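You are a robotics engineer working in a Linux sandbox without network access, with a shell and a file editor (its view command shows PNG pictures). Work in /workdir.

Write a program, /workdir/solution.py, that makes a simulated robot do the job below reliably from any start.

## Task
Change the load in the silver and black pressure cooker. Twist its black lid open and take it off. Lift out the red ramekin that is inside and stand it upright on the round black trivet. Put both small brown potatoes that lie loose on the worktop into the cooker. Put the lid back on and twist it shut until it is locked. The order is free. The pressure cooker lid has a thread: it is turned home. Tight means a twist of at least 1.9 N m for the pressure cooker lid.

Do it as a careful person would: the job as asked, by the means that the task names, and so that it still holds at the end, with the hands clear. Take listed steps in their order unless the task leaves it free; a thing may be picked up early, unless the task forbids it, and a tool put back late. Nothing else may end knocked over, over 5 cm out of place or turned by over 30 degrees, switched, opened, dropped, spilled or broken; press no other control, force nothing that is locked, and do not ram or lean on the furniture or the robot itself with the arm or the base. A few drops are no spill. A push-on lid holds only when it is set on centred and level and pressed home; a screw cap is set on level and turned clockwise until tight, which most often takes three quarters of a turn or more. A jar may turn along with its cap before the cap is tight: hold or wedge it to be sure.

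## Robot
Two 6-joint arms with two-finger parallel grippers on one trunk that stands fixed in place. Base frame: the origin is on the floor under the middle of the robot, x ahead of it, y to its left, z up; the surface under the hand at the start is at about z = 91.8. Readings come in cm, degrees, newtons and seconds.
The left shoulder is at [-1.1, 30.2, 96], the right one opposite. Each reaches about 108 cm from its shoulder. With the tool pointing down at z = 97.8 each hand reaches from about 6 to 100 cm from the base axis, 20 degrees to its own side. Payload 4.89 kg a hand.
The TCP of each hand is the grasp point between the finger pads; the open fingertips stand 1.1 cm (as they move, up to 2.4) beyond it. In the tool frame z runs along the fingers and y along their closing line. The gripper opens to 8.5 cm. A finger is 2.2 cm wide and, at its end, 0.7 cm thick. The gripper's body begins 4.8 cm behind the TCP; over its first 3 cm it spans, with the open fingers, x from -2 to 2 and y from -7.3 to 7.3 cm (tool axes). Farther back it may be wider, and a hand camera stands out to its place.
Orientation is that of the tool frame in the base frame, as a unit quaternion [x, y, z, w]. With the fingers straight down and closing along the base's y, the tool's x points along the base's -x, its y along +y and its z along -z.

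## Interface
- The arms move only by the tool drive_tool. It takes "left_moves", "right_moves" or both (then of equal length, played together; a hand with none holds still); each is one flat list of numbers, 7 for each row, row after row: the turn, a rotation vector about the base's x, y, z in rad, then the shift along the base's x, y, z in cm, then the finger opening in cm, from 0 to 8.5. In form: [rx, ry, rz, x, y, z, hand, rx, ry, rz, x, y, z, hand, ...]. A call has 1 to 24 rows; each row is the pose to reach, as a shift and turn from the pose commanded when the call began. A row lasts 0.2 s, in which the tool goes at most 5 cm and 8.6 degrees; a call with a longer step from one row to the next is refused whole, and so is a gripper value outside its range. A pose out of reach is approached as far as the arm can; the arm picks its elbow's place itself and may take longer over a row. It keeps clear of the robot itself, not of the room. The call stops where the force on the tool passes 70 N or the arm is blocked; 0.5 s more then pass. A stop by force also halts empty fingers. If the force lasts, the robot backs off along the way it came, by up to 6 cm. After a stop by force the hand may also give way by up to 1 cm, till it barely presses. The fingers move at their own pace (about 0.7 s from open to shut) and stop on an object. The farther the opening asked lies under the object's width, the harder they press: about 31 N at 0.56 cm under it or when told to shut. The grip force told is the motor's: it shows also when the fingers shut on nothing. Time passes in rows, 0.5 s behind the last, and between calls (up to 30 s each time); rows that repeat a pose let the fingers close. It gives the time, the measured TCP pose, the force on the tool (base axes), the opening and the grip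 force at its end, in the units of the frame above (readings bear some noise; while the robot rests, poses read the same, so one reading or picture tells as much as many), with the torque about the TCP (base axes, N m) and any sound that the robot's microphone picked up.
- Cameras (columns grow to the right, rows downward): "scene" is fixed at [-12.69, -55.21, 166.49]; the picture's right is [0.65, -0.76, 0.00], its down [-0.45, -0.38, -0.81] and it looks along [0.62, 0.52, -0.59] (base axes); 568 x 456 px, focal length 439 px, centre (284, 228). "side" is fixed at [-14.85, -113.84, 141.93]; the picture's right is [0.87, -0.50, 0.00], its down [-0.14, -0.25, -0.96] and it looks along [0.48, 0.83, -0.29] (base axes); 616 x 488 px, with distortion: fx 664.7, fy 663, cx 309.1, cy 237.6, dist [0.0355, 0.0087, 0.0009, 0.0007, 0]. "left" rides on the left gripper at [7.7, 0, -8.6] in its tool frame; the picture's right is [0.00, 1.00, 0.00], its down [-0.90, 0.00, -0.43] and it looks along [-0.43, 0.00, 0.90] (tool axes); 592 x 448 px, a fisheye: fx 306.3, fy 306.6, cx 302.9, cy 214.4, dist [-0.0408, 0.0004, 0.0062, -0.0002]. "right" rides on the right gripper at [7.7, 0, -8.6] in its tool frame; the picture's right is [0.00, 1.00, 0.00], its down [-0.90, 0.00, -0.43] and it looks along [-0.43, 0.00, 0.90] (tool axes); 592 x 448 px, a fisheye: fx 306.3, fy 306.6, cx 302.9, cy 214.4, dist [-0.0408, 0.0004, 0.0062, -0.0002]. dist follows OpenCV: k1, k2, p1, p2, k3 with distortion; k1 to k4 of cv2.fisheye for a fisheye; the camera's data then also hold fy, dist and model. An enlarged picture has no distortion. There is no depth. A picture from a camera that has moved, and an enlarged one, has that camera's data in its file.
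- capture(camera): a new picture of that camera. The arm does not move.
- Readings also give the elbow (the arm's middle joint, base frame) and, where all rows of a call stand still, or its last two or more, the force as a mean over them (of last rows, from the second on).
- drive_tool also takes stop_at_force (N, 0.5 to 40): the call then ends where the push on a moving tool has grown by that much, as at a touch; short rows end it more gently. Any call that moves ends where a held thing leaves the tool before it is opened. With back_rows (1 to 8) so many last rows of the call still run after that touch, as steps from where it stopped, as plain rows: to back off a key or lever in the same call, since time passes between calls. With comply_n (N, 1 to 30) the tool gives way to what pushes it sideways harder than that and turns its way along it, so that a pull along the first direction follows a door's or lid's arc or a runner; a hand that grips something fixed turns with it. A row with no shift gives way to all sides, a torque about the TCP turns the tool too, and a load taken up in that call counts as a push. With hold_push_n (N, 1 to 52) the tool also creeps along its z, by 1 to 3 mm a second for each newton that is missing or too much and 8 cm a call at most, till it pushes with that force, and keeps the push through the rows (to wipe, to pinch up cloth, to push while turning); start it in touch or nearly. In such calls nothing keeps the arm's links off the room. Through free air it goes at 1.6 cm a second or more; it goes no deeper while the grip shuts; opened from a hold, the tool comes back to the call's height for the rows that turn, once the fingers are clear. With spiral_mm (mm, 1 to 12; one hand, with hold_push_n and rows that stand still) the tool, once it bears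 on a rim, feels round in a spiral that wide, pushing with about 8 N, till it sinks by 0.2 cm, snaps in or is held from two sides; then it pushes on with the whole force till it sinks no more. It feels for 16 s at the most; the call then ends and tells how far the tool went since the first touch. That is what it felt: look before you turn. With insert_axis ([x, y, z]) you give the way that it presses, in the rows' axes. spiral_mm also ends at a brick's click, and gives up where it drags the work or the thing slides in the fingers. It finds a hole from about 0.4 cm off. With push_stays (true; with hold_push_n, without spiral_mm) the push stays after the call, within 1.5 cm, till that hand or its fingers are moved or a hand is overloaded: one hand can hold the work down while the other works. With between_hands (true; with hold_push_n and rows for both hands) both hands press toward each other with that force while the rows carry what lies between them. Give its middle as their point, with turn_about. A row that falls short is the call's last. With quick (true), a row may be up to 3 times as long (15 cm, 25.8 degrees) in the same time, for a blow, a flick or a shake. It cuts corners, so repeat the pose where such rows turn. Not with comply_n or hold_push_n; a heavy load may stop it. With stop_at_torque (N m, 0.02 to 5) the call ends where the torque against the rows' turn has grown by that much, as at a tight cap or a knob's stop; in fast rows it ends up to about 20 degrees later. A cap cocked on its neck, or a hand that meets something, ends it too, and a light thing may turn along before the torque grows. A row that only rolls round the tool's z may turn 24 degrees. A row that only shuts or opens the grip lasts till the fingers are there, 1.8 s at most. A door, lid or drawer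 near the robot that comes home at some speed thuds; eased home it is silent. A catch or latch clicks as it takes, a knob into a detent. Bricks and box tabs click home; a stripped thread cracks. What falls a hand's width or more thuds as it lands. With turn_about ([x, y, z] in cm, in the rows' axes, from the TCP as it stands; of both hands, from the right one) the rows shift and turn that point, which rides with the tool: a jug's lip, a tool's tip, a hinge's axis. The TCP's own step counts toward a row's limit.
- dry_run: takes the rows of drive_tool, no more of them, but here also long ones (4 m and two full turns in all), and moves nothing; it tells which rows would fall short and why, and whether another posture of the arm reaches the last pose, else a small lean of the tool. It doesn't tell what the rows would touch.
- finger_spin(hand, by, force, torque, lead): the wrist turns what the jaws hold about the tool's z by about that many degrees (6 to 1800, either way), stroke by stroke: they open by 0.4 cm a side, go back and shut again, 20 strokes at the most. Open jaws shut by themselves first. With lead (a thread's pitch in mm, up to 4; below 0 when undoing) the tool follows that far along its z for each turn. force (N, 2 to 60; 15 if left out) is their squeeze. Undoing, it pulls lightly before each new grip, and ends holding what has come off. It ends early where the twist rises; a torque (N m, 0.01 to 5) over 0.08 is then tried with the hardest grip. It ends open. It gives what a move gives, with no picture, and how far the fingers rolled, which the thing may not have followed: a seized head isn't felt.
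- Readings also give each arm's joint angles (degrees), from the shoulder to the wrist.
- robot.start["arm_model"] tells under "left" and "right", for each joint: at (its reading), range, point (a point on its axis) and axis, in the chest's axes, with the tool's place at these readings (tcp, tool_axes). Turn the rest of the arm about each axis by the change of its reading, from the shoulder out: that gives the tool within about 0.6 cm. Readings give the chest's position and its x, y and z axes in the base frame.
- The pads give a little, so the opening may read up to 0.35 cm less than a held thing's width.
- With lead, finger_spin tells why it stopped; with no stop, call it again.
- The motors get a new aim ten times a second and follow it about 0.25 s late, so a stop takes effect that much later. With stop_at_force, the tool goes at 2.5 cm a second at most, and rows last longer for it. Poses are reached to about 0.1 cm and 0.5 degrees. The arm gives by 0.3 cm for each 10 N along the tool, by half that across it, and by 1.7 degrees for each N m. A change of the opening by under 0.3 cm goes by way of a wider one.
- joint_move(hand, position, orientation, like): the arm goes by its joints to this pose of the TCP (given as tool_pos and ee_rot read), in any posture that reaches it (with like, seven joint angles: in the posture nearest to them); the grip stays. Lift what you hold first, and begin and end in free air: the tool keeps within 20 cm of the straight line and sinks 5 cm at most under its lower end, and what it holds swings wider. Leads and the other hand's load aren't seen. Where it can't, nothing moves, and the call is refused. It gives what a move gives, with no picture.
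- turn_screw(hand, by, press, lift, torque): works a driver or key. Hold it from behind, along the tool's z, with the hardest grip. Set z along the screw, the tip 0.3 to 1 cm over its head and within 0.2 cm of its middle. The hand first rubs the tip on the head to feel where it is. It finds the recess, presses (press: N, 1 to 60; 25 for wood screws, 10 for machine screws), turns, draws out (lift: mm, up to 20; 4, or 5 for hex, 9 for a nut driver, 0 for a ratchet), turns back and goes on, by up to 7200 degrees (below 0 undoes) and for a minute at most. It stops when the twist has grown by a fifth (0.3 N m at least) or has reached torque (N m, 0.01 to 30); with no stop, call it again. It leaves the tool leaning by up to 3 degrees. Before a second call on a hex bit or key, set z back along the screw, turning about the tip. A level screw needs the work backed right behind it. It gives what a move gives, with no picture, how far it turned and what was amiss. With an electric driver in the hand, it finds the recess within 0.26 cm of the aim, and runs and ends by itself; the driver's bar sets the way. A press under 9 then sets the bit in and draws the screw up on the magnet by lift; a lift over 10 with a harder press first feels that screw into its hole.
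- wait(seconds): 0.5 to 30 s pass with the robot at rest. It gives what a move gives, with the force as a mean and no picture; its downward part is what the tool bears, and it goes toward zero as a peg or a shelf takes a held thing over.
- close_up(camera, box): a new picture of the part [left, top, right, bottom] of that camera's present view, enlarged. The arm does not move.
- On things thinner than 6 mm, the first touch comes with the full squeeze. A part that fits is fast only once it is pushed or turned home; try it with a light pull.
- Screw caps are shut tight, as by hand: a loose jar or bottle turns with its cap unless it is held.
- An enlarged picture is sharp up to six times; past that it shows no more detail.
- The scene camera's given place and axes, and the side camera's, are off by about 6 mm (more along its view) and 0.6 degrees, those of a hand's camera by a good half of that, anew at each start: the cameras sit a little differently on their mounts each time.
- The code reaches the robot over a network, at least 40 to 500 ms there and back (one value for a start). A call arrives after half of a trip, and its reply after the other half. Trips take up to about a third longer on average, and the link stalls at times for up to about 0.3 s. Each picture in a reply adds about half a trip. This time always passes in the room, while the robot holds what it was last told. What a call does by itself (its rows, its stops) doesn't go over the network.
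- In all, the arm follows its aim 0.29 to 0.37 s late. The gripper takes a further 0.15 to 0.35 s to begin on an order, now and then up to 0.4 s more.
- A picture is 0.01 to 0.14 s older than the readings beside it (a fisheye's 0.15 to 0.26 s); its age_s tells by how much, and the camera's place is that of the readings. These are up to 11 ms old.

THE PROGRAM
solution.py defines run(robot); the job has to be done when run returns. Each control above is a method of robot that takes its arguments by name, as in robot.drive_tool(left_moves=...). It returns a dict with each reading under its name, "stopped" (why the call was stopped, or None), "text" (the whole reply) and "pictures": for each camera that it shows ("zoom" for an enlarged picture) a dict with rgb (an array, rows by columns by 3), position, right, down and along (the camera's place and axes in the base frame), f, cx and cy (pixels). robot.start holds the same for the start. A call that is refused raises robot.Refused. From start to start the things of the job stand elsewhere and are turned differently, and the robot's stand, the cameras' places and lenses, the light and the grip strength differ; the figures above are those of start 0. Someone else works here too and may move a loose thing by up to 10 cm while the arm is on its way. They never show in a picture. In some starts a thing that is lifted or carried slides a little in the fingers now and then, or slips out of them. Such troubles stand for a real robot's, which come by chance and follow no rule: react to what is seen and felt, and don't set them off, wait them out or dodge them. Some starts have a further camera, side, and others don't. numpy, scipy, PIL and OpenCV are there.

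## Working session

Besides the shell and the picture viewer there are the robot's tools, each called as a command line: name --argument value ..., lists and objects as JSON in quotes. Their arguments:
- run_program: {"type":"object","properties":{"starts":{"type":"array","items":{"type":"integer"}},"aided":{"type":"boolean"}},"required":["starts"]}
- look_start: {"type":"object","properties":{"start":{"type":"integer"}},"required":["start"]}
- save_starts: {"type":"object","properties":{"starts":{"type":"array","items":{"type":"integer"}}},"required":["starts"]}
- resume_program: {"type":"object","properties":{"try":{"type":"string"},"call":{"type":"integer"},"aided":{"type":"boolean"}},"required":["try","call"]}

Start 0 reads:
clock: 0.0
left_tool_pos: [38.17, 7.01, 127.4]
left_ee_rot: [0.0, 1.0, 0.0, 0.0]
left_wrist_force: [0.6, -0.5, 0.0]
left_ft_torque: [0.0, -0.01, 0.02]
left_grip_width: 8.52
left_finger_force: 0.0
left_joint angles: [31.0, -1.8, 0.0, 72.2, 70.4, 90.0, 31.0]
left_elbow: [4.52, 41.87, 138.62]
right_tool_pos: [42.38, -21.27, 127.38]
right_ee_rot: [0.0, 1.0, 0.0, 0.0]
right_wrist_force: [-0.1, 0.0, -0.6]
right_ft_torque: [-0.01, 0.01, -0.01]
right_grip_width: 8.51
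right_finger_force: 0.1
right_joint angles: [11.0, -9.6, 0.0, 79.2, 69.6, 90.0, 11.0]
right_elbow: [-1.1, -42.59, 138.03]
chest position: [-0.01, -0.01, 96.02]
chest axes: [[1.0, 0.0, 0.0], [0.0, 1.0, 0.0], [0.0, 0.0, 1.0]]
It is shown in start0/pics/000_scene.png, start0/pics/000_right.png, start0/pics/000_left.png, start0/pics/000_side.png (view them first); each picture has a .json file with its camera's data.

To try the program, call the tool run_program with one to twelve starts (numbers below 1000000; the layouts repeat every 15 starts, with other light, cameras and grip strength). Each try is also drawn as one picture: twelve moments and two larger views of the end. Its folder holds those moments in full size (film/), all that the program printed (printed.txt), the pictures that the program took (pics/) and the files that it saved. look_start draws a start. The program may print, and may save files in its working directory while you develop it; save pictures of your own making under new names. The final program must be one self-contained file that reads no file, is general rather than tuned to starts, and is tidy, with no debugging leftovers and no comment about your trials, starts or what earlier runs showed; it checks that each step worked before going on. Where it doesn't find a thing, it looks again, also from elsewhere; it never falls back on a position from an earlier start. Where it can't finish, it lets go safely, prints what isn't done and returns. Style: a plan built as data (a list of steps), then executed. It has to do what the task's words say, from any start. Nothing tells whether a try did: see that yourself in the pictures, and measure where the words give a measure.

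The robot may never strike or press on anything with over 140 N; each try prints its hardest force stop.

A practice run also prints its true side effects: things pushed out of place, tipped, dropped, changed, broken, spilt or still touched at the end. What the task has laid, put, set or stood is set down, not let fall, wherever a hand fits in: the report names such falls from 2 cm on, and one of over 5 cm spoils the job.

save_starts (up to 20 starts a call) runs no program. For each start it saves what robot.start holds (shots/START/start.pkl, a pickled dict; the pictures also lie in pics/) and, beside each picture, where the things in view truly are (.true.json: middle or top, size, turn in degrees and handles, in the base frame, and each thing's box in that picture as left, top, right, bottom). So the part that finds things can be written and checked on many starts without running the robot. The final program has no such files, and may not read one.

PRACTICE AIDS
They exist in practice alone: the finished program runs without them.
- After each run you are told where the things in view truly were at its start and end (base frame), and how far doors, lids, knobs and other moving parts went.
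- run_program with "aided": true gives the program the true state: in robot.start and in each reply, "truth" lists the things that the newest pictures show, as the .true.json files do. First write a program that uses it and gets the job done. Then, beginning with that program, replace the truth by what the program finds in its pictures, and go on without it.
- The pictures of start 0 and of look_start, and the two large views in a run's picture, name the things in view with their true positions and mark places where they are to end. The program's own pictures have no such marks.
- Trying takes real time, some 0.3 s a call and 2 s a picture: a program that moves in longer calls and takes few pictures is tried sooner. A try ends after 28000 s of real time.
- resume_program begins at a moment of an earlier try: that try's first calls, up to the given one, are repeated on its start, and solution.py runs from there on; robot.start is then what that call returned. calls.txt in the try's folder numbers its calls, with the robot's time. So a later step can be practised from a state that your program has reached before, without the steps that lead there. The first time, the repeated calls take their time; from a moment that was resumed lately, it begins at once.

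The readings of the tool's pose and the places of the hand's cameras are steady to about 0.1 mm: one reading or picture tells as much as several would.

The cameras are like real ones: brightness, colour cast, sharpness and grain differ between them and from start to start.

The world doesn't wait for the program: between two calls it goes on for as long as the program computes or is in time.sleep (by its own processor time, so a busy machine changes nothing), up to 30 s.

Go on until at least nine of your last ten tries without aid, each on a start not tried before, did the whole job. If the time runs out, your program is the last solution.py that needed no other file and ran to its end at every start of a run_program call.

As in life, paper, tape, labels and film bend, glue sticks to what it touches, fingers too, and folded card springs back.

```bash
cd /workdir; ls -laR . | head -50; cat start0/pics/*.json; nproc; free -g; python -V; pip list 2>/dev/null
```

```text
.:
total 16
drwxr-xr-x  4 agent agent 4096 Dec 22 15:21 .
drwxr-xr-x 22 root  root  4096 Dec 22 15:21 ..
drwxr-xr-x  2 agent agent 4096 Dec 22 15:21 pics
drwxr-xr-x  3 agent agent 4096 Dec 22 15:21 start0

./pics:
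total 8
drwxr-xr-x 2 agent agent 4096 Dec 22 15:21 .
drwxr-xr-x 4 agent agent 4096 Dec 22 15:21 ..

./start0:
total 12
drwxr-xr-x 3 agent agent 4096 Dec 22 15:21 .
drwxr-xr-x 4 agent agent 4096 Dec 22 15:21 ..
drwxr-xr-x 2 agent agent 4096 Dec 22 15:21 pics

./start0/pics:
total 1460
drwxr-xr-x 2 agent agent   4096 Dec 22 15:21 .
drwxr-xr-x 3 agent agent   4096 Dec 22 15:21 ..
-rw-r--r-- 1 agent agent    269 Jan  1  1970 000_left.json
-rw-r--r-- 1 agent agent 333119 Jan  1  1970 000_left.png
-rw-r--r-- 1 agent agent    273 Jan  1  1970 000_right.json
-rw-r--r-- 1 agent agent 336150 Jan  1  1970 000_right.png
-rw-r--r-- 1 agent agent    198 Jan  1  1970 000_scene.json
-rw-r--r-- 1 agent agent 376993 Jan  1  1970 000_scene.png
-rw-r--r-- 1 agent agent    273 Jan  1  1970 000_side.json
-rw-r--r-- 1 agent agent 413539 Jan  1  1970 000_side.png
{"position": [30.57, 6.96, 136.04], "right": [-0.0002, 1.0, -0.0006], "down": [0.902, 0.0006, 0.4317], "along": [0.4317, -0.0004, -0.902], "f": 306.3, "cx": 302.9, "cy": 214.4, "fy": 306.6, "dist": [-0.0408, 0.0004, 0.0062, -0.0002], "model": "fisheye", "age_s": 0.223}{"position": [34.67, -21.28, 135.94], "right": [-0.0004, 1.0, -0.0006], "down": [0.9019, 0.0006, 0.4319], "along": [0.4319, -0.0003, -0.9019], "f": 306.3, "cx": 302.9, "cy": 214.4, "fy": 306.6, "dist": [-0.0408, 0.0004, 0.0062, -0.0002], "model": "fisheye", "age_s": 0.175}{"position": [-12.69, -55.21, 166.49], "right": [0.6462, -0.7632, 0.0], "down": [-0.4504, -0.3814, -0.8073], "along": [0.6161, 0.5217, -0.5902], "f": 439.4, "cx": 284.0, "cy": 228.0, "age_s": 0.093}{"position": [-14.85, -113.84, 141.93], "right": [0.8664, -0.4993, 0.0], "down": [-0.1433, -0.2486, -0.958], "along": [0.4783, 0.83, -0.2869], "f": 664.7, "cx": 309.1, "cy": 237.6, "fy": 663.0, "dist": [0.0355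, 0.0087, 0.0009, 0.0007, 0], "model": "radial", "age_s": 0.058}2
               total        used        free      shared  buff/cache   available
Mem:               3           0           3           0           0           3
Swap:              0           0           0
Python 3.13.15
```

View /workdir/start0/pics/000_scene.png

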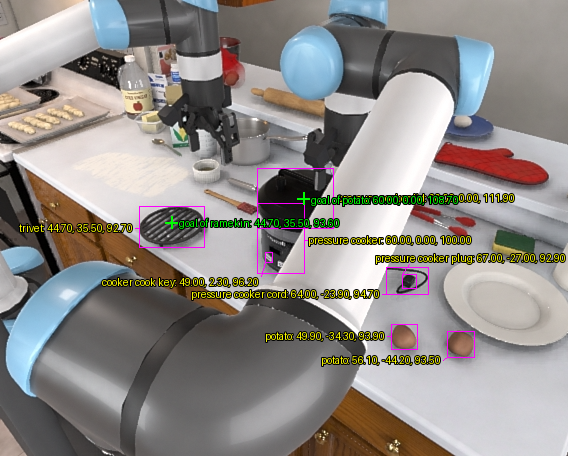

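View /workdir/start0/pics/000_right.png

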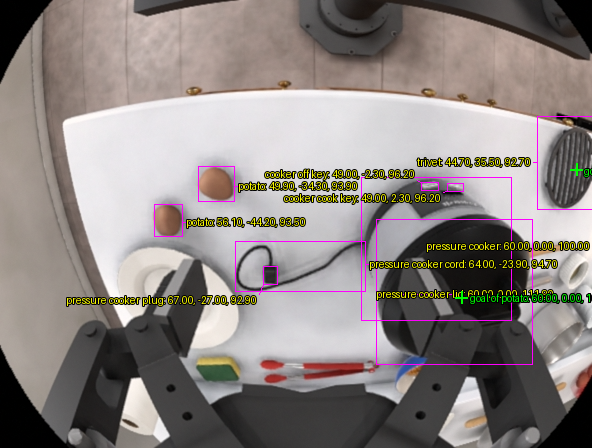

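View /workdir/start0/pics/000_left.png

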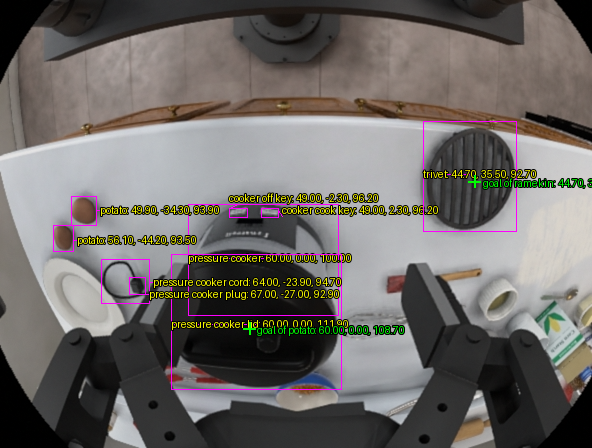

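View /workdir/start0/pics/000_side.png

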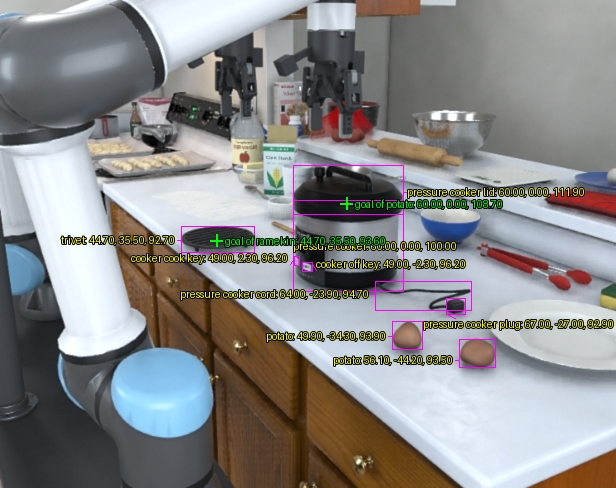

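save_starts --starts '[0,1,2,3,4,5,6,7,8,9,10,11,12,13,14,15,16,17,18,19]'

```text
shots/0: start.pkl, pics/000_scene.true.json, pics/000_right.true.json, pics/000_left.true.json, pics/000_side.true.json
shots/1: start.pkl, pics/000_scene.true.json, pics/000_right.true.json, pics/000_left.true.json, pics/000_side.true.json
shots/2: start.pkl, pics/000_scene.true.json, pics/000_right.true.json, pics/000_left.true.json, pics/000_side.true.json
shots/3: start.pkl, pics/000_scene.true.json, pics/000_right.true.json, pics/000_left.true.json, pics/000_side.true.json
shots/4: start.pkl, pics/000_scene.true.json, pics/000_right.true.json, pics/000_left.true.json, pics/000_side.true.json
shots/5: start.pkl, pics/000_scene.true.json, pics/000_right.true.json, pics/000_left.true.json, pics/000_side.true.json
shots/6: start.pkl, pics/000_scene.true.json, pics/000_right.true.json, pics/000_left.true.json, pics/000_side.true.json
shots/7: start.pkl, pics/000_scene.true.json, pics/000_right.true.json, pics/000_left.true.json, pics/000_side.true.json
shots/8: start.pkl, pics/000_scene.true.json, pics/000_right.true.json, pics/000_left.true.json, pics/000_side.true.json
shots/9: start.pkl, pics/000_scene.true.json, pics/000_right.true.json, pics/000_left.true.json, pics/000_side.true.json
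shots/10: start.pkl, pics/000_scene.true.json, pics/000_right.true.json, pics/000_left.true.json, pics/000_side.true.json
shots/11: start.pkl, pics/000_scene.true.json, pics/000_right.true.json, pics/000_left.true.json, pics/000_side.true.json
shots/12: start.pkl, pics/000_scene.true.json, pics/000_right.true.json, pics/000_left.true.json, pics/000_side.true.json
shots/13: start.pkl, pics/000_scene.true.json, pics/000_right.true.json, pics/000_left.true.json, pics/000_side.true.json
shots/14: start.pkl, pics/000_scene.true.json, pics/000_right.true.json, pics/000_left.true.json, pics/000_side.true.json
shots/15: start.pkl, pics/000_scene.true.json, pics/000_right.true.json, pics/000_left.true.json, pics/000_side.true.json
shots/16: start.pkl, pics/000_scene.true.json, pics/000_right.true.json, pics/000_left.true.json, pics/000_side.true.json
shots/17: start.pkl, pics/000_scene.true.json, pics/000_right.true.json, pics/000_left.true.json, pics/000_side.true.json
shots/18: start.pkl, pics/000_scene.true.json, pics/000_right.true.json, pics/000_left.true.json, pics/000_side.true.json
shots/19: start.pkl, pics/000_scene.true.json, pics/000_right.true.json, pics/000_left.true.json, pics/000_side.true.json
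```

```bash
cd /workdir; ls shots/0 shots/0/pics; cat shots/0/pics/000_right.true.json; echo; python -c "
import pickle
d=pickle.load(open('shots/0/start.pkl','rb'))
for k,v in d.items():
    if k=='pictures':
        for c,p in v.items(): print(c,{a:(b if a!='rgb' else b.shape) for a,b in p.items()})
    else: print(k,repr(v))
"; python -c "
import cv2,scipy,numpy;print(cv2.__version__,scipy.__version__,numpy.__version__)"; python -c "import matplotlib"; python -c "import torch"; python -c "import sklearn"
```

```text
shots/0:
pics
start.pkl

shots/0/pics:
000_left.json
000_left.png
000_left.true.json
000_right.json
000_right.png
000_right.true.json
000_scene.json
000_scene.png
000_scene.true.json
000_side.json
000_side.png
000_side.true.json
{"time_s": 0.0, "things": [{"name": "pressure cooker", "centre": [60.0, 0.0, 100.0], "size": [21.6, 21.6, 16.5], "yaw": -90.0, "tilt": 0, "foot_top_z": [91.8, 108.3], "box": [361, 177, 511, 320]}, {"name": "trivet", "top": [44.7, 35.5, 93.6], "size": [12.2, 12.2], "yaw": -172.0}, {"name": "potato", "centre": [56.1, -44.2, 93.5], "size": [5.7, 5.1, 4.6], "yaw": -10.0, "tilt": 27, "foot_top_z": [89.8, 97.2], "box": [154, 204, 182, 236]}, {"name": "potato", "centre": [49.9, -34.3, 93.9], "size": [5.7, 4.9, 4.6], "yaw": 61.0, "tilt": 20, "foot_top_z": [90.5, 97.2], "box": [198, 166, 234, 201]}, {"name": "pressure cooker lid", "centre": [60.0, 0.0, 111.9], "size": [23.0, 23.0, 7.0], "yaw": -90.0, "tilt": 0, "foot_top_z": [108.4, 115.4], "handles": [[60.0, 0.0, 114.2]], "box": [376, 219, 532, 364]}, {"name": "cooker cook key", "centre": [49.0, 2.3, 96.2], "handles": [[48.8, 2.3, 96.2]], "moves": "slides", "axis": [0.98, -0.2, 0.0], "now": -0.0, "shut_open": [0.0, 0.2], "box": [447, 183, 463, 191]}, {"name": "cooker off key", "centre":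 [49.0, -2.3, 96.2], "handles": [[48.8, -2.3, 96.2]], "moves": "slides", "axis": [0.98, 0.2, 0.0], "now": -0.0, "shut_open": [0.0, 0.2], "box": [421, 182, 438, 190]}, {"name": "pressure cooker cord", "centre": [64.0, -23.9, 94.7], "corners": [[66.6, -30.7, 97.3], [60.0, -11.1, 93.7], [60.0, -11.1, 93.7], [60.6, -30.3, 96.8]], "top_z": 97.7, "box": [235, 241, 365, 291]}, {"name": "pressure cooker plug", "centre": [67.0, -27.0, 92.9], "size": [2.4, 3.0, 2.2], "yaw": -90.0, "tilt": 0, "foot_top_z": [91.8, 94.0], "box": [263, 266, 277, 284]}, {"name": "trivet", "centre": [44.7, 35.5, 92.7], "size": [18.0, 18.0, 1.8], "yaw": -172.0, "tilt": 0, "foot_top_z": [91.8, 93.6], "box": [537, 116, 599, 209]}]}
stopped None
text 'clock: 0.0\nleft_tool_pos: [38.17, 7.01, 127.4]\nleft_ee_rot: [0.0, 1.0, 0.0, 0.0]\nleft_wrist_force: [0.6, -0.5, 0.0]\nleft_ft_torque: [0.0, -0.01, 0.02]\nleft_grip_width: 8.52\nleft_finger_force: 0.0\nleft_joint angles: [31.0, -1.8, 0.0, 72.2, 70.4, 90.0, 31.0]\nleft_elbow: [4.52, 41.87, 138.62]\nright_tool_pos: [42.38, -21.27, 127.38]\nright_ee_rot: [0.0, 1.0, 0.0, 0.0]\nright_wrist_force: [-0.1, 0.0, -0.6]\nright_ft_torque: [-0.01, 0.01, -0.01]\nright_grip_width: 8.51\nright_finger_force: 0.1\nright_joint angles: [11.0, -9.6, 0.0, 79.2, 69.6, 90.0, 11.0]\nright_elbow: [-1.1, -42.59, 138.03]\nchest position: [-0.01, -0.01, 96.02]\nchest axes: [[1.0, 0.0, 0.0], [0.0, 1.0, 0.0], [0.0, 0.0, 1.0]]'
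clock 0.0
left_tool_pos [38.17, 7.01, 127.4]
left_ee_rot [0.0, 1.0, 0.0, 0.0]
left_wrist_force [0.6, -0.5, 0.0]
left_ft_torque [0.0, -0.01, 0.02]
left_grip_width 8.52
left_finger_force 0.0
left_joint angles [31.0, -1.8, 0.0, 72.2, 70.4, 90.0, 31.0]
left_elbow [4.52, 41.87, 138.62]
right_tool_pos [42.38, -21.27, 127.38]
right_ee_rot [0.0, 1.0, 0.0, 0.0]
right_wrist_force [-0.1, 0.0, -0.6]
right_ft_torque [-0.01, 0.01, -0.01]
right_grip_width 8.51
right_finger_force 0.1
right_joint angles [11.0, -9.6, 0.0, 79.2, 69.6, 90.0, 11.0]
right_elbow [-1.1, -42.59, 138.03]
chest position [-0.01, -0.01, 96.02]
chest axes [[1.0, 0.0, 0.0], [0.0, 1.0, 0.0], [0.0, 0.0, 1.0]]
scene {'position': array([-12.69, -55.21, 166.49]), 'right': array([ 0.6462, -0.7632,  0.    ]), 'down': array([-0.4504, -0.3814, -0.8073]), 'along': array([ 0.6161,  0.5217, -0.5902]), 'f': 439.4, 'cx': 284.0, 'cy': 228.0, 'age_s': 0.093, 'rgb': (456, 568, 3)}
right {'position': array([ 34.67, -21.28, 135.94]), 'right': array([-4.e-04,  1.e+00, -6.e-04]), 'down': array([9.019e-01, 6.000e-04, 4.319e-01]), 'along': array([ 4.319e-01, -3.000e-04, -9.019e-01]), 'f': 306.3, 'cx': 302.9, 'cy': 214.4, 'fy': 306.6, 'dist': array([-0.0408,  0.0004,  0.0062, -0.0002]), 'model': 'fisheye', 'age_s': 0.175, 'rgb': (448, 592, 3)}
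left {'position': array([ 30.57,   6.96, 136.04]), 'right': array([-2.e-04,  1.e+00, -6.e-04]), 'down': array([9.020e-01, 6.000e-04, 4.317e-01]), 'along': array([ 4.317e-01, -4.000e-04, -9.020e-01]), 'f': 306.3, 'cx': 302.9, 'cy': 214.4, 'fy': 306.6, 'dist': array([-0.0408,  0.0004,  0.0062, -0.0002]), 'model': 'fisheye', 'age_s': 0.223, 'rgb': (448, 592, 3)}
side {'position': array([ -14.85, -113.84,  141.93]), 'right': array([ 0.8664, -0.4993,  0.    ]), 'down': array([-0.1433, -0.2486, -0.958 ]), 'along': array([ 0.4783,  0.83  , -0.2869]), 'f': 664.7, 'cx': 309.1, 'cy': 237.6, 'fy': 663.0, 'dist': array([0.0355, 0.0087, 0.0009, 0.0007, 0.    ]), 'model': 'radial', 'age_s': 0.058, 'rgb': (488, 616, 3)}
arm_model {'left': {'at': [31.04, -1.8, 0.0, 72.23, 70.44, 90.0, 31.04], 'range': [[-170.0, 170.0], [-95.0, 112.0], [0.0, 0.0], [2.0, 164.0], [-66.0, 273.0], [-170.0, 170.0], [-175.0, 175.0]], 'point': [[6.0, 42.0, 0.0], [-1.11, 30.18, 0.0], [-1.11, 30.18, 0.0], [4.5, 42.09, 42.48], [36.15, 23.04, 55.6], [29.6, 12.16, 55.6], [38.17, 7.0, 45.6]], 'axis': [[0.0, 0.0, -1.0], [0.5156, 0.8568, 0.0], [0.0, 0.0, 0.0], [0.5156, 0.8568, 0.0], [-0.5156, -0.8568, 0.0], [0.8568, -0.5156, 0.0], [0.0, 0.0, 1.0]], 'slides': [False, False, False, False, False, False, False], 'tcp': [38.17, 7.0, 31.4], 'tool_axes': [[-1.0, 0.0, 0.0], [0.0, 1.0, 0.0], [0.0, 0.0, -1.0]]}, 'right': {'at': [11.01, -9.58, 0.0, 79.15, 69.58, 90.0, 11.01], 'range': [[-170.0, 170.0], [-95.0, 112.0], [0.0, 0.0], [2.0, 164.0], [-66.0, 273.0], [-170.0, 170.0], [-175.0, 175.0]], 'point': [[6.0, -42.0, 0.0], [3.37, -28.45, 0.0], [3.37, -28.45, 0.0], [-1.08, -42.66, 41.91], [34.98, -35.65, 55.59], [32.56, -23.18, 55.59], [42.37, -21.27, 45.59]], 'axis': [[0.0, 0.0, 1.0], [-0.191, 0.9816, 0.0], [0.0, 0.0, 0.0], [-0.191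, 0.9816, 0.0], [0.191, -0.9816, 0.0], [-0.9816, -0.191, -0.0001], [0.0001, 0.0, -1.0]], 'slides': [False, False, False, False, False, False, False], 'tcp': [42.38, -21.27, 31.38], 'tool_axes': [[-1.0, 0.0001, -0.0001], [0.0001, 1.0, 0.0], [0.0001, 0.0, -1.0]]}}
4.12.0 1.16.1 2.3.5Traceback (most recent call last):
  File "<string>", line 1, in <module>
    import matplotlib
ModuleNotFoundError: No module named 'matplotlib'
Traceback (most recent call last):
  File "<string>", line 1, in <module>
    import torch
ModuleNotFoundError: No module named 'torch'
Traceback (most recent call last):
  File "<string>", line 1, in <module>
    import sklearn
ModuleNotFoundError: No module named 'sklearn'
```

```bash
cd /workdir; mkdir -p dev; cat > dev/lst.py <<'E'
import pickle,json,glob,sys
for s in map(int,sys.argv[1:]):
    d=pickle.load(open(f'shots/{s}/start.pkl','rb'))
    th={}
    for f in glob.glob(f'shots/{s}/pics/*.true.json'):
        for t in json.load(open(f))['things']:
            if 'centre' in t: th[(t['name'],tuple(t['centre']))]=t
    print('==',s,list(d['pictures']),d['left_tool_pos'],d['right_tool_pos'],d['left_ee_rot'],d['chest position'],d['pictures']['scene']['position'],[ (p['rgb'].shape[:2],p['f'],p.get('model')) for p in d['pictures'].values()])
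    for (n,c),t in sorted(th.items()):
        if 'key' in n: continue
        print('   ',n,c,t.get('size'),t.get('yaw'),t.get('tilt'),t.get('foot_top_z'),t.get('handles',''))
E
python dev/lst.py $(seq 0 19)
```

```text
== 0 ['scene', 'right', 'left', 'side'] [38.17, 7.01, 127.4] [42.38, -21.27, 127.38] [0.0, 1.0, 0.0, 0.0] [-0.01, -0.01, 96.02] [-12.69 -55.21 166.49] [((456, 568), 439.4, None), ((448, 592), 306.3, 'fisheye'), ((448, 592), 306.3, 'fisheye'), ((488, 616), 664.7, 'radial')]
    potato (49.9, -34.3, 93.9) [5.7, 4.9, 4.6] 61.0 20 [90.5, 97.2] 
    potato (56.1, -44.2, 93.5) [5.7, 5.1, 4.6] -10.0 27 [89.8, 97.2] 
    pressure cooker (60.0, 0.0, 100.0) [21.6, 21.6, 16.5] -90.0 0 [91.8, 108.3] 
    pressure cooker cord (64.0, -23.9, 94.7) None None None None 
    pressure cooker lid (60.0, 0.0, 111.9) [23.0, 23.0, 7.0] -90.0 0 [108.4, 115.4] [[60.0, 0.0, 114.2]]
    pressure cooker plug (67.0, -27.0, 92.9) [2.4, 3.0, 2.2] -90.0 0 [91.8, 94.0] 
    trivet (44.7, 35.5, 92.7) [18.0, 18.0, 1.8] -172.0 0 [91.8, 93.6] 
== 1 ['scene', 'right', 'left', 'side'] [41.63, 22.74, 127.39] [35.2, -16.35, 133.16] [0.0, 1.0, 0.0, 0.0] [-0.01, -0.01, 96.0] [ 56.42 -46.36 175.31] [((456, 568), 479.4, None), ((448, 592), 306.3, 'fisheye'), ((448, 592), 306.3, 'fisheye'), ((488, 616), 568.7, 'radial')]
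    potato (52.2, -18.8, 93.9) [5.7, 4.9, 4.6] -5.0 20 [90.5, 97.2] 
    potato (63.1, -18.3, 93.5) [5.7, 5.1, 4.6] -14.0 27 [89.8, 97.2] 
    pressure cooker (65.0, 5.0, 100.0) [21.6, 21.6, 16.5] -90.0 0 [91.8, 108.3] 
    pressure cooker lid (65.0, 5.0, 111.9) [23.0, 23.0, 7.0] -90.0 0 [108.4, 115.4] [[65.0, 5.0, 114.2]]
    trivet (53.9, 35.9, 92.7) [18.0, 18.0, 1.8] 77.0 0 [91.8, 93.6] 
== 2 ['scene', 'right', 'left', 'side'] [37.06, 11.53, 132.41] [40.54, -24.62, 127.39] [0.0, 1.0, 0.0, 0.0] [0.0, -0.02, 95.99] [ 12.22  70.3  159.1 ] [((456, 568), 484.7, None), ((448, 592), 306.3, 'fisheye'), ((448, 592), 306.3, 'fisheye'), ((488, 616), 664.7, 'radial')]
    potato (45.6, -32.6, 93.9) [5.7, 4.9, 4.6] -55.0 20 [90.5, 97.2] 
    potato (54.7, -19.8, 93.5) [5.7, 5.1, 4.6] -18.0 27 [89.8, 97.2] 
    pressure cooker (65.0, 0.0, 100.0) [21.6, 21.6, 16.5] -90.0 0 [91.8, 108.3] 
    pressure cooker cord (69.0, -23.9, 94.7) None None None None 
    pressure cooker lid (65.0, 0.0, 111.9) [23.0, 23.0, 7.0] -90.0 0 [108.4, 115.4] [[65.0, 0.0, 114.2]]
== 3 ['scene', 'right', 'left', 'side'] [38.01, 7.75, 127.41] [32.13, -21.77, 136.13] [0.0, 1.0, 0.0, 0.0] [-0.01, -0.01, 96.0] [ -35.25 -117.42  222.49] [((456, 568), 626.4, None), ((448, 592), 306.3, 'fisheye'), ((448, 592), 306.3, 'fisheye'), ((488, 616), 593.6, 'radial')]
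    potato (54.9, -51.2, 93.9) [5.7, 4.9, 4.6] -115.0 20 [90.5, 97.2] 
    potato (59.0, -29.9, 93.5) [5.7, 5.1, 4.6] 115.0 26 [89.8, 97.2] 
    pressure cooker (60.0, -5.0, 100.0) [21.6, 21.6, 16.5] -90.0 0 [91.8, 108.3] 
    pressure cooker lid (60.0, -5.0, 111.9) [23.0, 23.0, 7.0] -90.0 0 [108.4, 115.4] [[60.0, -5.0, 114.2]]
== 4 ['scene', 'right', 'left', 'side'] [35.54, 15.61, 127.41] [34.6, -17.57, 134.26] [0.0, 1.0, -0.001, 0.0] [-0.01, -0.01, 96.01] [  1.17 -66.71 157.18] [((456, 568), 532.0, None), ((448, 592), 306.3, 'fisheye'), ((448, 592), 306.3, 'fisheye'), ((488, 616), 664.7, 'radial')]
    potato (41.5, -21.5, 93.5) [5.7, 5.1, 4.6] -88.0 27 [89.8, 97.2] 
    potato (43.8, -36.6, 93.9) [5.7, 4.9, 4.6] 38.0 20 [90.5, 97.2] 
    pressure cooker (60.0, 0.0, 100.0) [21.6, 21.6, 16.5] -90.0 0 [91.8, 108.3] 
    pressure cooker lid (60.0, 0.0, 111.9) [23.0, 23.0, 7.0] -90.0 0 [108.4, 115.4] [[60.0, 0.0, 114.2]]
    trivet (49.8, 36.4, 92.7) [18.0, 18.0, 1.8] 97.0 0 [91.8, 93.6] 
== 5 ['scene', 'right', 'left', 'side'] [37.71, 9.18, 127.39] [33.93, -18.82, 129.56] [0.0, 1.0, 0.0, 0.0] [-0.01, -0.01, 95.99] [  7.24 -68.36 172.57] [((456, 568), 515.6, None), ((448, 592), 306.3, 'fisheye'), ((448, 592), 306.3, 'fisheye'), ((488, 616), 534.0, 'radial')]
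    potato (40.8, -47.8, 93.9) [5.7, 4.9, 4.6] -63.0 20 [90.5, 97.2] 
    potato (58.2, -27.0, 93.5) [5.7, 5.1, 4.6] -117.0 27 [89.8, 97.2] 
    pressure cooker (60.0, -5.0, 100.0) [21.6, 21.6, 16.5] -90.0 0 [91.8, 108.3] 
    pressure cooker lid (60.0, -5.0, 111.9) [23.0, 23.0, 7.0] -90.0 0 [108.4, 115.4] [[60.0, -5.0, 114.2]]
    trivet (45.9, 21.6, 92.7) [18.0, 18.0, 1.8] -4.0 0 [91.8, 93.6] 
== 6 ['scene', 'right', 'left', 'side'] [37.34, 10.56, 132.48] [40.92, -23.9, 127.39] [0.0, 1.0, 0.0, 0.0] [0.0, -0.01, 95.98] [ 61.04 -64.95 177.93] [((456, 568), 434.3, None), ((448, 592), 306.3, 'fisheye'), ((448, 592), 306.3, 'fisheye'), ((488, 616), 550.4, 'radial')]
    potato (57.6, -39.7, 93.5) [5.7, 5.1, 4.6] 163.0 27 [89.8, 97.2] 
    potato (69.8, -20.0, 93.9) [5.7, 4.9, 4.6] -107.0 20 [90.5, 97.2] 
    pressure cooker (65.0, 0.0, 100.0) [21.6, 21.6, 16.5] -90.0 0 [91.8, 108.3] 
    pressure cooker cord (70.1, -22.8, 95.1) None None None None 
    pressure cooker lid (65.0, 0.0, 111.9) [23.0, 23.0, 7.0] -90.0 0 [108.4, 115.4] [[65.0, 0.0, 114.2]]
    trivet (50.8, 24.7, 92.7) [18.0, 18.0, 1.8] 116.0 0 [91.8, 93.6] 
== 7 ['scene', 'right', 'left', 'side'] [34.04, 18.65, 132.78] [36.23, -13.91, 132.24] [0.0, 1.0, 0.0, 0.0] [-0.01, 0.01, 95.98] [-20.32 -96.14 213.85] [((456, 568), 626.4, None), ((448, 592), 306.3, 'fisheye'), ((448, 592), 306.3, 'fisheye'), ((488, 616), 548.9, 'radial')]
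    potato (65.3, -24.9, 93.9) [5.7, 4.9, 4.6] -146.0 20 [90.5, 97.2] 
    potato (78.1, -16.5, 93.9) [5.7, 5.1, 4.6] 76.0 11 [91.0, 96.8] 
    pressure cooker (70.0, 0.0, 100.0) [21.6, 21.6, 16.5] -90.0 0 [91.8, 108.3] 
    pressure cooker lid (70.0, 0.0, 111.9) [23.0, 23.0, 7.0] -90.0 0 [108.4, 115.4] [[70.0, 0.0, 114.2]]
== 8 ['scene', 'right', 'left', 'side'] [36.54, 13.07, 129.97] [37.12, -11.31, 131.98] [0.0, 1.0, 0.0, 0.0] [-0.01, 0.01, 96.0] [ -18.68 -100.26  207.07] [((456, 568), 626.4, None), ((448, 592), 306.3, 'fisheye'), ((448, 592), 306.3, 'fisheye'), ((488, 616), 542.1, 'radial')]
    potato (50.3, -14.1, 93.9) [5.7, 4.9, 4.6] -18.0 20 [90.5, 97.2] 
    potato (60.6, -21.5, 93.5) [5.7, 5.1, 4.6] -78.0 27 [89.8, 97.2] 
    pressure cooker (65.0, 5.0, 100.0) [21.6, 21.6, 16.5] -90.0 0 [91.8, 108.3] 
    pressure cooker lid (65.0, 5.0, 111.9) [23.0, 23.0, 7.0] -90.0 0 [108.4, 115.4] [[65.0, 5.0, 114.2]]
    trivet (50.7, 31.9, 92.7) [18.0, 18.0, 1.8] -7.0 0 [91.8, 93.6] 
== 9 ['scene', 'right', 'left', 'side'] [34.52, 17.71, 129.77] [34.26, -18.23, 133.06] [0.0, 1.0, 0.0, 0.0] [0.0, -0.01, 96.0] [  1.01  79.73 162.67] [((456, 568), 477.5, None), ((448, 592), 306.3, 'fisheye'), ((448, 592), 306.3, 'fisheye'), ((488, 616), 548.7, 'radial')]
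    potato (39.7, -10.7, 93.5) [5.7, 5.1, 4.6] 169.0 27 [89.8, 97.2] 
    potato (52.4, -52.5, 93.9) [5.7, 4.9, 4.6] 121.0 20 [90.5, 97.2] 
    pressure cooker (60.0, 5.0, 100.0) [21.6, 21.6, 16.5] -90.0 0 [91.8, 108.3] 
    pressure cooker lid (60.0, 5.0, 111.9) [23.0, 23.0, 7.0] -90.0 0 [108.4, 115.4] [[60.0, 5.0, 114.2]]
== 10 ['scene', 'right', 'left', 'side'] [42.1, 21.83, 127.41] [35.55, -15.58, 127.39] [0.0, 1.0, 0.0, 0.0] [-0.0, -0.01, 96.0] [ 57.75 -75.62 183.67] [((456, 568), 414.9, None), ((448, 592), 306.3, 'fisheye'), ((448, 592), 306.3, 'fisheye'), ((488, 616), 664.7, 'radial')]
    potato (45.2, -53.0, 93.9) [5.7, 4.9, 4.6] -151.0 20 [90.5, 97.2] 
    potato (45.7, 1.2, 93.5) [5.7, 5.1, 4.6] 8.0 27 [89.8, 97.2] 
    pressure cooker (65.0, 5.0, 100.0) [21.6, 21.6, 16.5] -90.0 0 [91.8, 108.3] 
    pressure cooker lid (65.0, 5.0, 111.9) [23.0, 23.0, 7.0] -90.0 0 [108.4, 115.4] [[65.0, 5.0, 114.2]]
    trivet (51.3, 37.2, 92.7) [18.0, 18.0, 1.8] -44.0 0 [91.8, 93.6] 
== 11 ['scene', 'right', 'left', 'side'] [37.87, 8.52, 127.39] [41.13, -23.56, 127.39] [0.0, 1.0, 0.0, 0.0] [-0.0, -0.02, 96.0] [-19.94 -93.51 180.7 ] [((456, 568), 626.4, None), ((448, 592), 306.3, 'fisheye'), ((448, 592), 306.3, 'fisheye'), ((488, 616), 514.0, 'radial')]
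    potato (43.2, -45.2, 93.5) [5.7, 5.1, 4.6] -79.0 27 [89.8, 97.2] 
    potato (55.3, -31.7, 93.9) [5.7, 4.9, 4.6] -26.0 20 [90.5, 97.2] 
    pressure cooker (60.0, 0.0, 100.0) [21.6, 21.6, 16.5] -90.0 0 [91.8, 108.3] 
    pressure cooker cord (64.0, -23.9, 94.7) None None None None 
    pressure cooker lid (60.0, 0.0, 111.9) [23.0, 23.0, 7.0] -90.0 0 [108.4, 115.4] [[60.0, 0.0, 114.2]]
    pressure cooker plug (67.0, -27.0, 92.9) [2.4, 3.0, 2.2] -90.0 0 [91.8, 94.0] 
    trivet (47.2, 34.9, 92.7) [18.0, 18.0, 1.8] -123.0 0 [91.8, 93.6] 
== 12 ['scene', 'right', 'left', 'side'] [37.78, 8.87, 131.74] [42.07, -21.87, 127.4] [0.0, 1.0, 0.0, 0.0] [-0.01, 0.01, 95.98] [ 53.45 -69.75 195.07] [((456, 568), 376.9, None), ((448, 592), 306.3, 'fisheye'), ((448, 592), 306.3, 'fisheye'), ((488, 616), 664.7, 'radial')]
    potato (54.1, -14.1, 93.5) [5.7, 5.1, 4.6] 84.0 27 [89.8, 97.2] 
    potato (60.6, -58.5, 93.9) [5.7, 4.9, 4.6] -76.0 20 [90.5, 97.2] 
    pressure cooker (70.0, -5.0, 100.0) [21.6, 21.6, 16.5] -90.0 0 [91.8, 108.3] 
    pressure cooker lid (70.0, -5.0, 111.9) [23.0, 23.0, 7.0] -90.0 0 [108.4, 115.4] [[70.0, -5.0, 114.2]]
== 13 ['scene', 'right', 'left', 'side'] [38.21, 6.69, 131.86] [38.54, -27.62, 134.85] [0.0, 1.0, 0.0, 0.0] [0.0, -0.0, 96.01] [  3.2  -71.18 156.79] [((456, 568), 615.7, None), ((448, 592), 306.3, 'fisheye'), ((448, 592), 306.3, 'fisheye'), ((488, 616), 664.7, 'radial')]
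    potato (38.4, -38.8, 93.9) [5.7, 4.9, 4.6] -116.0 20 [90.5, 97.2] 
    potato (55.4, -33.3, 93.5) [5.7, 5.1, 4.6] -25.0 27 [89.8, 97.2] 
    pressure cooker (60.0, 0.0, 100.0) [21.6, 21.6, 16.5] -90.0 0 [91.8, 108.3] 
    pressure cooker lid (60.0, 0.0, 111.9) [23.0, 23.0, 7.0] -90.0 0 [108.4, 115.4] [[60.0, 0.0, 114.2]]
== 14 ['scene', 'right', 'left', 'side'] [36.06, 14.33, 132.51] [36.94, -11.92, 132.9] [0.0, 1.0, 0.0, 0.0] [-0.0, 0.01, 95.99] [ -6.84 -47.72 169.72] [((456, 568), 466.8, None), ((448, 592), 306.3, 'fisheye'), ((448, 592), 306.3, 'fisheye'), ((488, 616), 664.7, 'radial')]
    potato (45.3, -0.8, 93.5) [5.7, 5.1, 4.6] -16.0 27 [89.8, 97.2] 
    potato (58.2, -38.0, 93.9) [5.7, 4.9, 4.6] 173.0 20 [90.5, 97.2] 
    pressure cooker (65.0, 0.0, 100.0) [21.6, 21.6, 16.5] -90.0 0 [91.8, 108.3] 
    pressure cooker lid (65.0, 0.0, 111.9) [23.0, 23.0, 7.0] -90.0 0 [108.4, 115.4] [[65.0, 0.0, 114.2]]
== 15 ['scene', 'right', 'left', 'side'] [37.58, 9.72, 127.4] [39.64, -26.02, 127.39] [0.0, 1.0, 0.0, 0.0] [0.0, -0.0, 96.0] [ 58.37 -88.83 209.38] [((456, 568), 565.0, None), ((448, 592), 306.3, 'fisheye'), ((448, 592), 306.3, 'fisheye'), ((488, 616), 642.8, 'radial')]
    potato (49.9, -34.3, 93.9) [5.7, 4.9, 4.6] 61.0 20 [90.5, 97.2] 
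    potato (56.1, -44.2, 93.5) [5.7, 5.1, 4.6] -10.0 27 [89.8, 97.2] 
    pressure cooker (60.0, 0.0, 100.0) [21.6, 21.6, 16.5] -90.0 0 [91.8, 108.3] 
    pressure cooker cord (64.0, -23.9, 94.7) None None None None 
    pressure cooker lid (60.0, 0.0, 111.9) [23.0, 23.0, 7.0] -90.0 0 [108.4, 115.4] [[60.0, 0.0, 114.2]]
    pressure cooker plug (67.0, -27.0, 92.9) [2.4, 3.0, 2.2] -90.0 0 [91.8, 94.0] 
    trivet (44.7, 35.5, 92.7) [18.0, 18.0, 1.8] -172.0 0 [91.8, 93.6] 
== 16 ['scene', 'right', 'left', 'side'] [33.63, 19.37, 130.76] [37.37, -10.41, 127.37] [0.0, 1.0, 0.0, 0.0] [0.01, -0.01, 96.01] [  1.05  91.35 185.44] [((456, 568), 626.4, None), ((448, 592), 306.3, 'fisheye'), ((448, 592), 306.3, 'fisheye'), ((488, 616), 664.7, 'radial')]
    potato (52.2, -18.8, 93.9) [5.7, 4.9, 4.6] -5.0 20 [90.5, 97.2] 
    potato (63.1, -18.3, 93.5) [5.7, 5.1, 4.6] -14.0 27 [89.8, 97.2] 
    pressure cooker (65.0, 5.0, 100.0) [21.6, 21.6, 16.5] -90.0 0 [91.8, 108.3] 
    pressure cooker lid (65.0, 5.0, 111.9) [23.0, 23.0, 7.0] -90.0 0 [108.4, 115.4] [[65.0, 5.0, 114.2]]
== 17 ['scene', 'right', 'left', 'side'] [37.36, 10.5, 127.39] [34.27, -18.22, 131.84] [0.0, 1.0, 0.0, 0.0] [-0.01, 0.0, 96.0] [ -1.24 -89.24 180.05] [((456, 568), 626.4, None), ((448, 592), 306.3, 'fisheye'), ((448, 592), 306.3, 'fisheye'), ((488, 616), 593.4, 'radial')]
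    potato (45.6, -32.6, 93.9) [5.7, 4.9, 4.6] -55.0 20 [90.5, 97.2] 
    potato (54.7, -19.8, 93.5) [5.7, 5.1, 4.6] -18.0 27 [89.8, 97.2] 
    pressure cooker (65.0, 0.0, 100.0) [21.6, 21.6, 16.5] -90.0 0 [91.8, 108.3] 
    pressure cooker lid (65.0, 0.0, 111.9) [23.0, 23.0, 7.0] -90.0 0 [108.4, 115.4] [[65.0, 0.0, 114.2]]
    trivet (54.0, 34.4, 92.7) [18.0, 18.0, 1.8] 62.0 0 [91.8, 93.6] 
== 18 ['scene', 'right', 'left', 'side'] [36.94, 11.89, 131.25] [44.78, -33.72, 127.38] [0.0, 1.0, 0.0, 0.0] [0.0, 0.01, 95.99] [-14.78 -59.15 172.33] [((456, 568), 431.4, None), ((448, 592), 306.3, 'fisheye'), ((448, 592), 306.3, 'fisheye'), ((488, 616), 664.7, 'radial')]
    potato (54.9, -51.2, 93.9) [5.7, 4.9, 4.6] -115.0 20 [90.5, 97.2] 
    potato (59.0, -29.9, 93.5) [5.7, 5.1, 4.6] 115.0 26 [89.8, 97.2] 
    pressure cooker (60.0, -5.0, 100.0) [21.6, 21.6, 16.5] -90.0 0 [91.8, 108.3] 
    pressure cooker cord (64.0, -29.0, 94.7) None None None None 
    pressure cooker lid (60.0, -5.0, 111.9) [23.0, 23.0, 7.0] -90.0 0 [108.4, 115.4] [[60.0, -5.0, 114.2]]
    pressure cooker plug (67.0, -31.9, 92.9) [2.4, 3.0, 2.2] -87.0 0 [91.8, 94.0] 
== 19 ['scene', 'right', 'left', 'side'] [37.68, 9.25, 127.41] [42.24, -21.54, 127.38] [0.0, 1.0, 0.0, 0.0] [-0.01, -0.01, 96.0] [ 97.22  -1.21 186.29] [((456, 568), 494.3, None), ((448, 592), 306.3, 'fisheye'), ((448, 592), 306.3, 'fisheye'), ((488, 616), 664.7, 'radial')]
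    potato (41.5, -21.5, 93.5) [5.7, 5.1, 4.6] -88.0 27 [89.8, 97.2] 
    potato (43.9, -36.6, 93.9) [5.7, 4.9, 4.6] 38.0 20 [90.5, 97.2] 
    pressure cooker (60.0, 0.0, 100.0) [21.6, 21.6, 16.5] -90.0 0 [91.8, 108.3] 
    pressure cooker cord (64.0, -23.9, 94.7) None None None None 
    pressure cooker lid (60.0, 0.0, 111.9) [23.0, 23.0, 7.0] -90.0 0 [108.4, 115.4] [[60.0, 0.0, 114.2]]
    pressure cooker plug (67.0, -27.0, 92.9) [2.4, 3.0, 2.2] -90.0 0 [91.8, 94.0] 
```

```bash
cd /workdir; cat > dev/mont.py <<'E'
import sys,cv2,numpy as np
out,cols,w=sys.argv[1],int(sys.argv[2]),int(sys.argv[3])
ims=[]
for f in sys.argv[4:]:
    im=cv2.imread(f)
    h=int(w*0.78)
    s=min(w/im.shape[1],h/im.shape[0])
    r=cv2.resize(im,None,fx=s,fy=s,interpolation=cv2.INTER_AREA if s<1 else cv2.INTER_CUBIC)
    c=np.zeros((h,w,3),np.uint8); c[:min(h,r.shape[0]),:min(w,r.shape[1])]=r[:h,:w]
    cv2.putText(c,f[-34:],(3,14),0,0.45,(0,255,255),1)
    ims.append(c)
while len(ims)%cols: ims.append(ims[0]*0)
cv2.imwrite(out,np.vstack([np.hstack(ims[i:i+cols]) for i in range(0,len(ims),cols)]))
E
python dev/mont.py pics/m1.jpg 4 500 $(for i in $(seq 0 15); do echo shots/$i/pics/000_scene.png; done)
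python dev/mont.py pics/m2.jpg 4 500 $(for i in $(seq 0 7); do echo shots/$i/pics/000_right.png shots/$i/pics/000_left.png; done)
```

```text
(no output)
```

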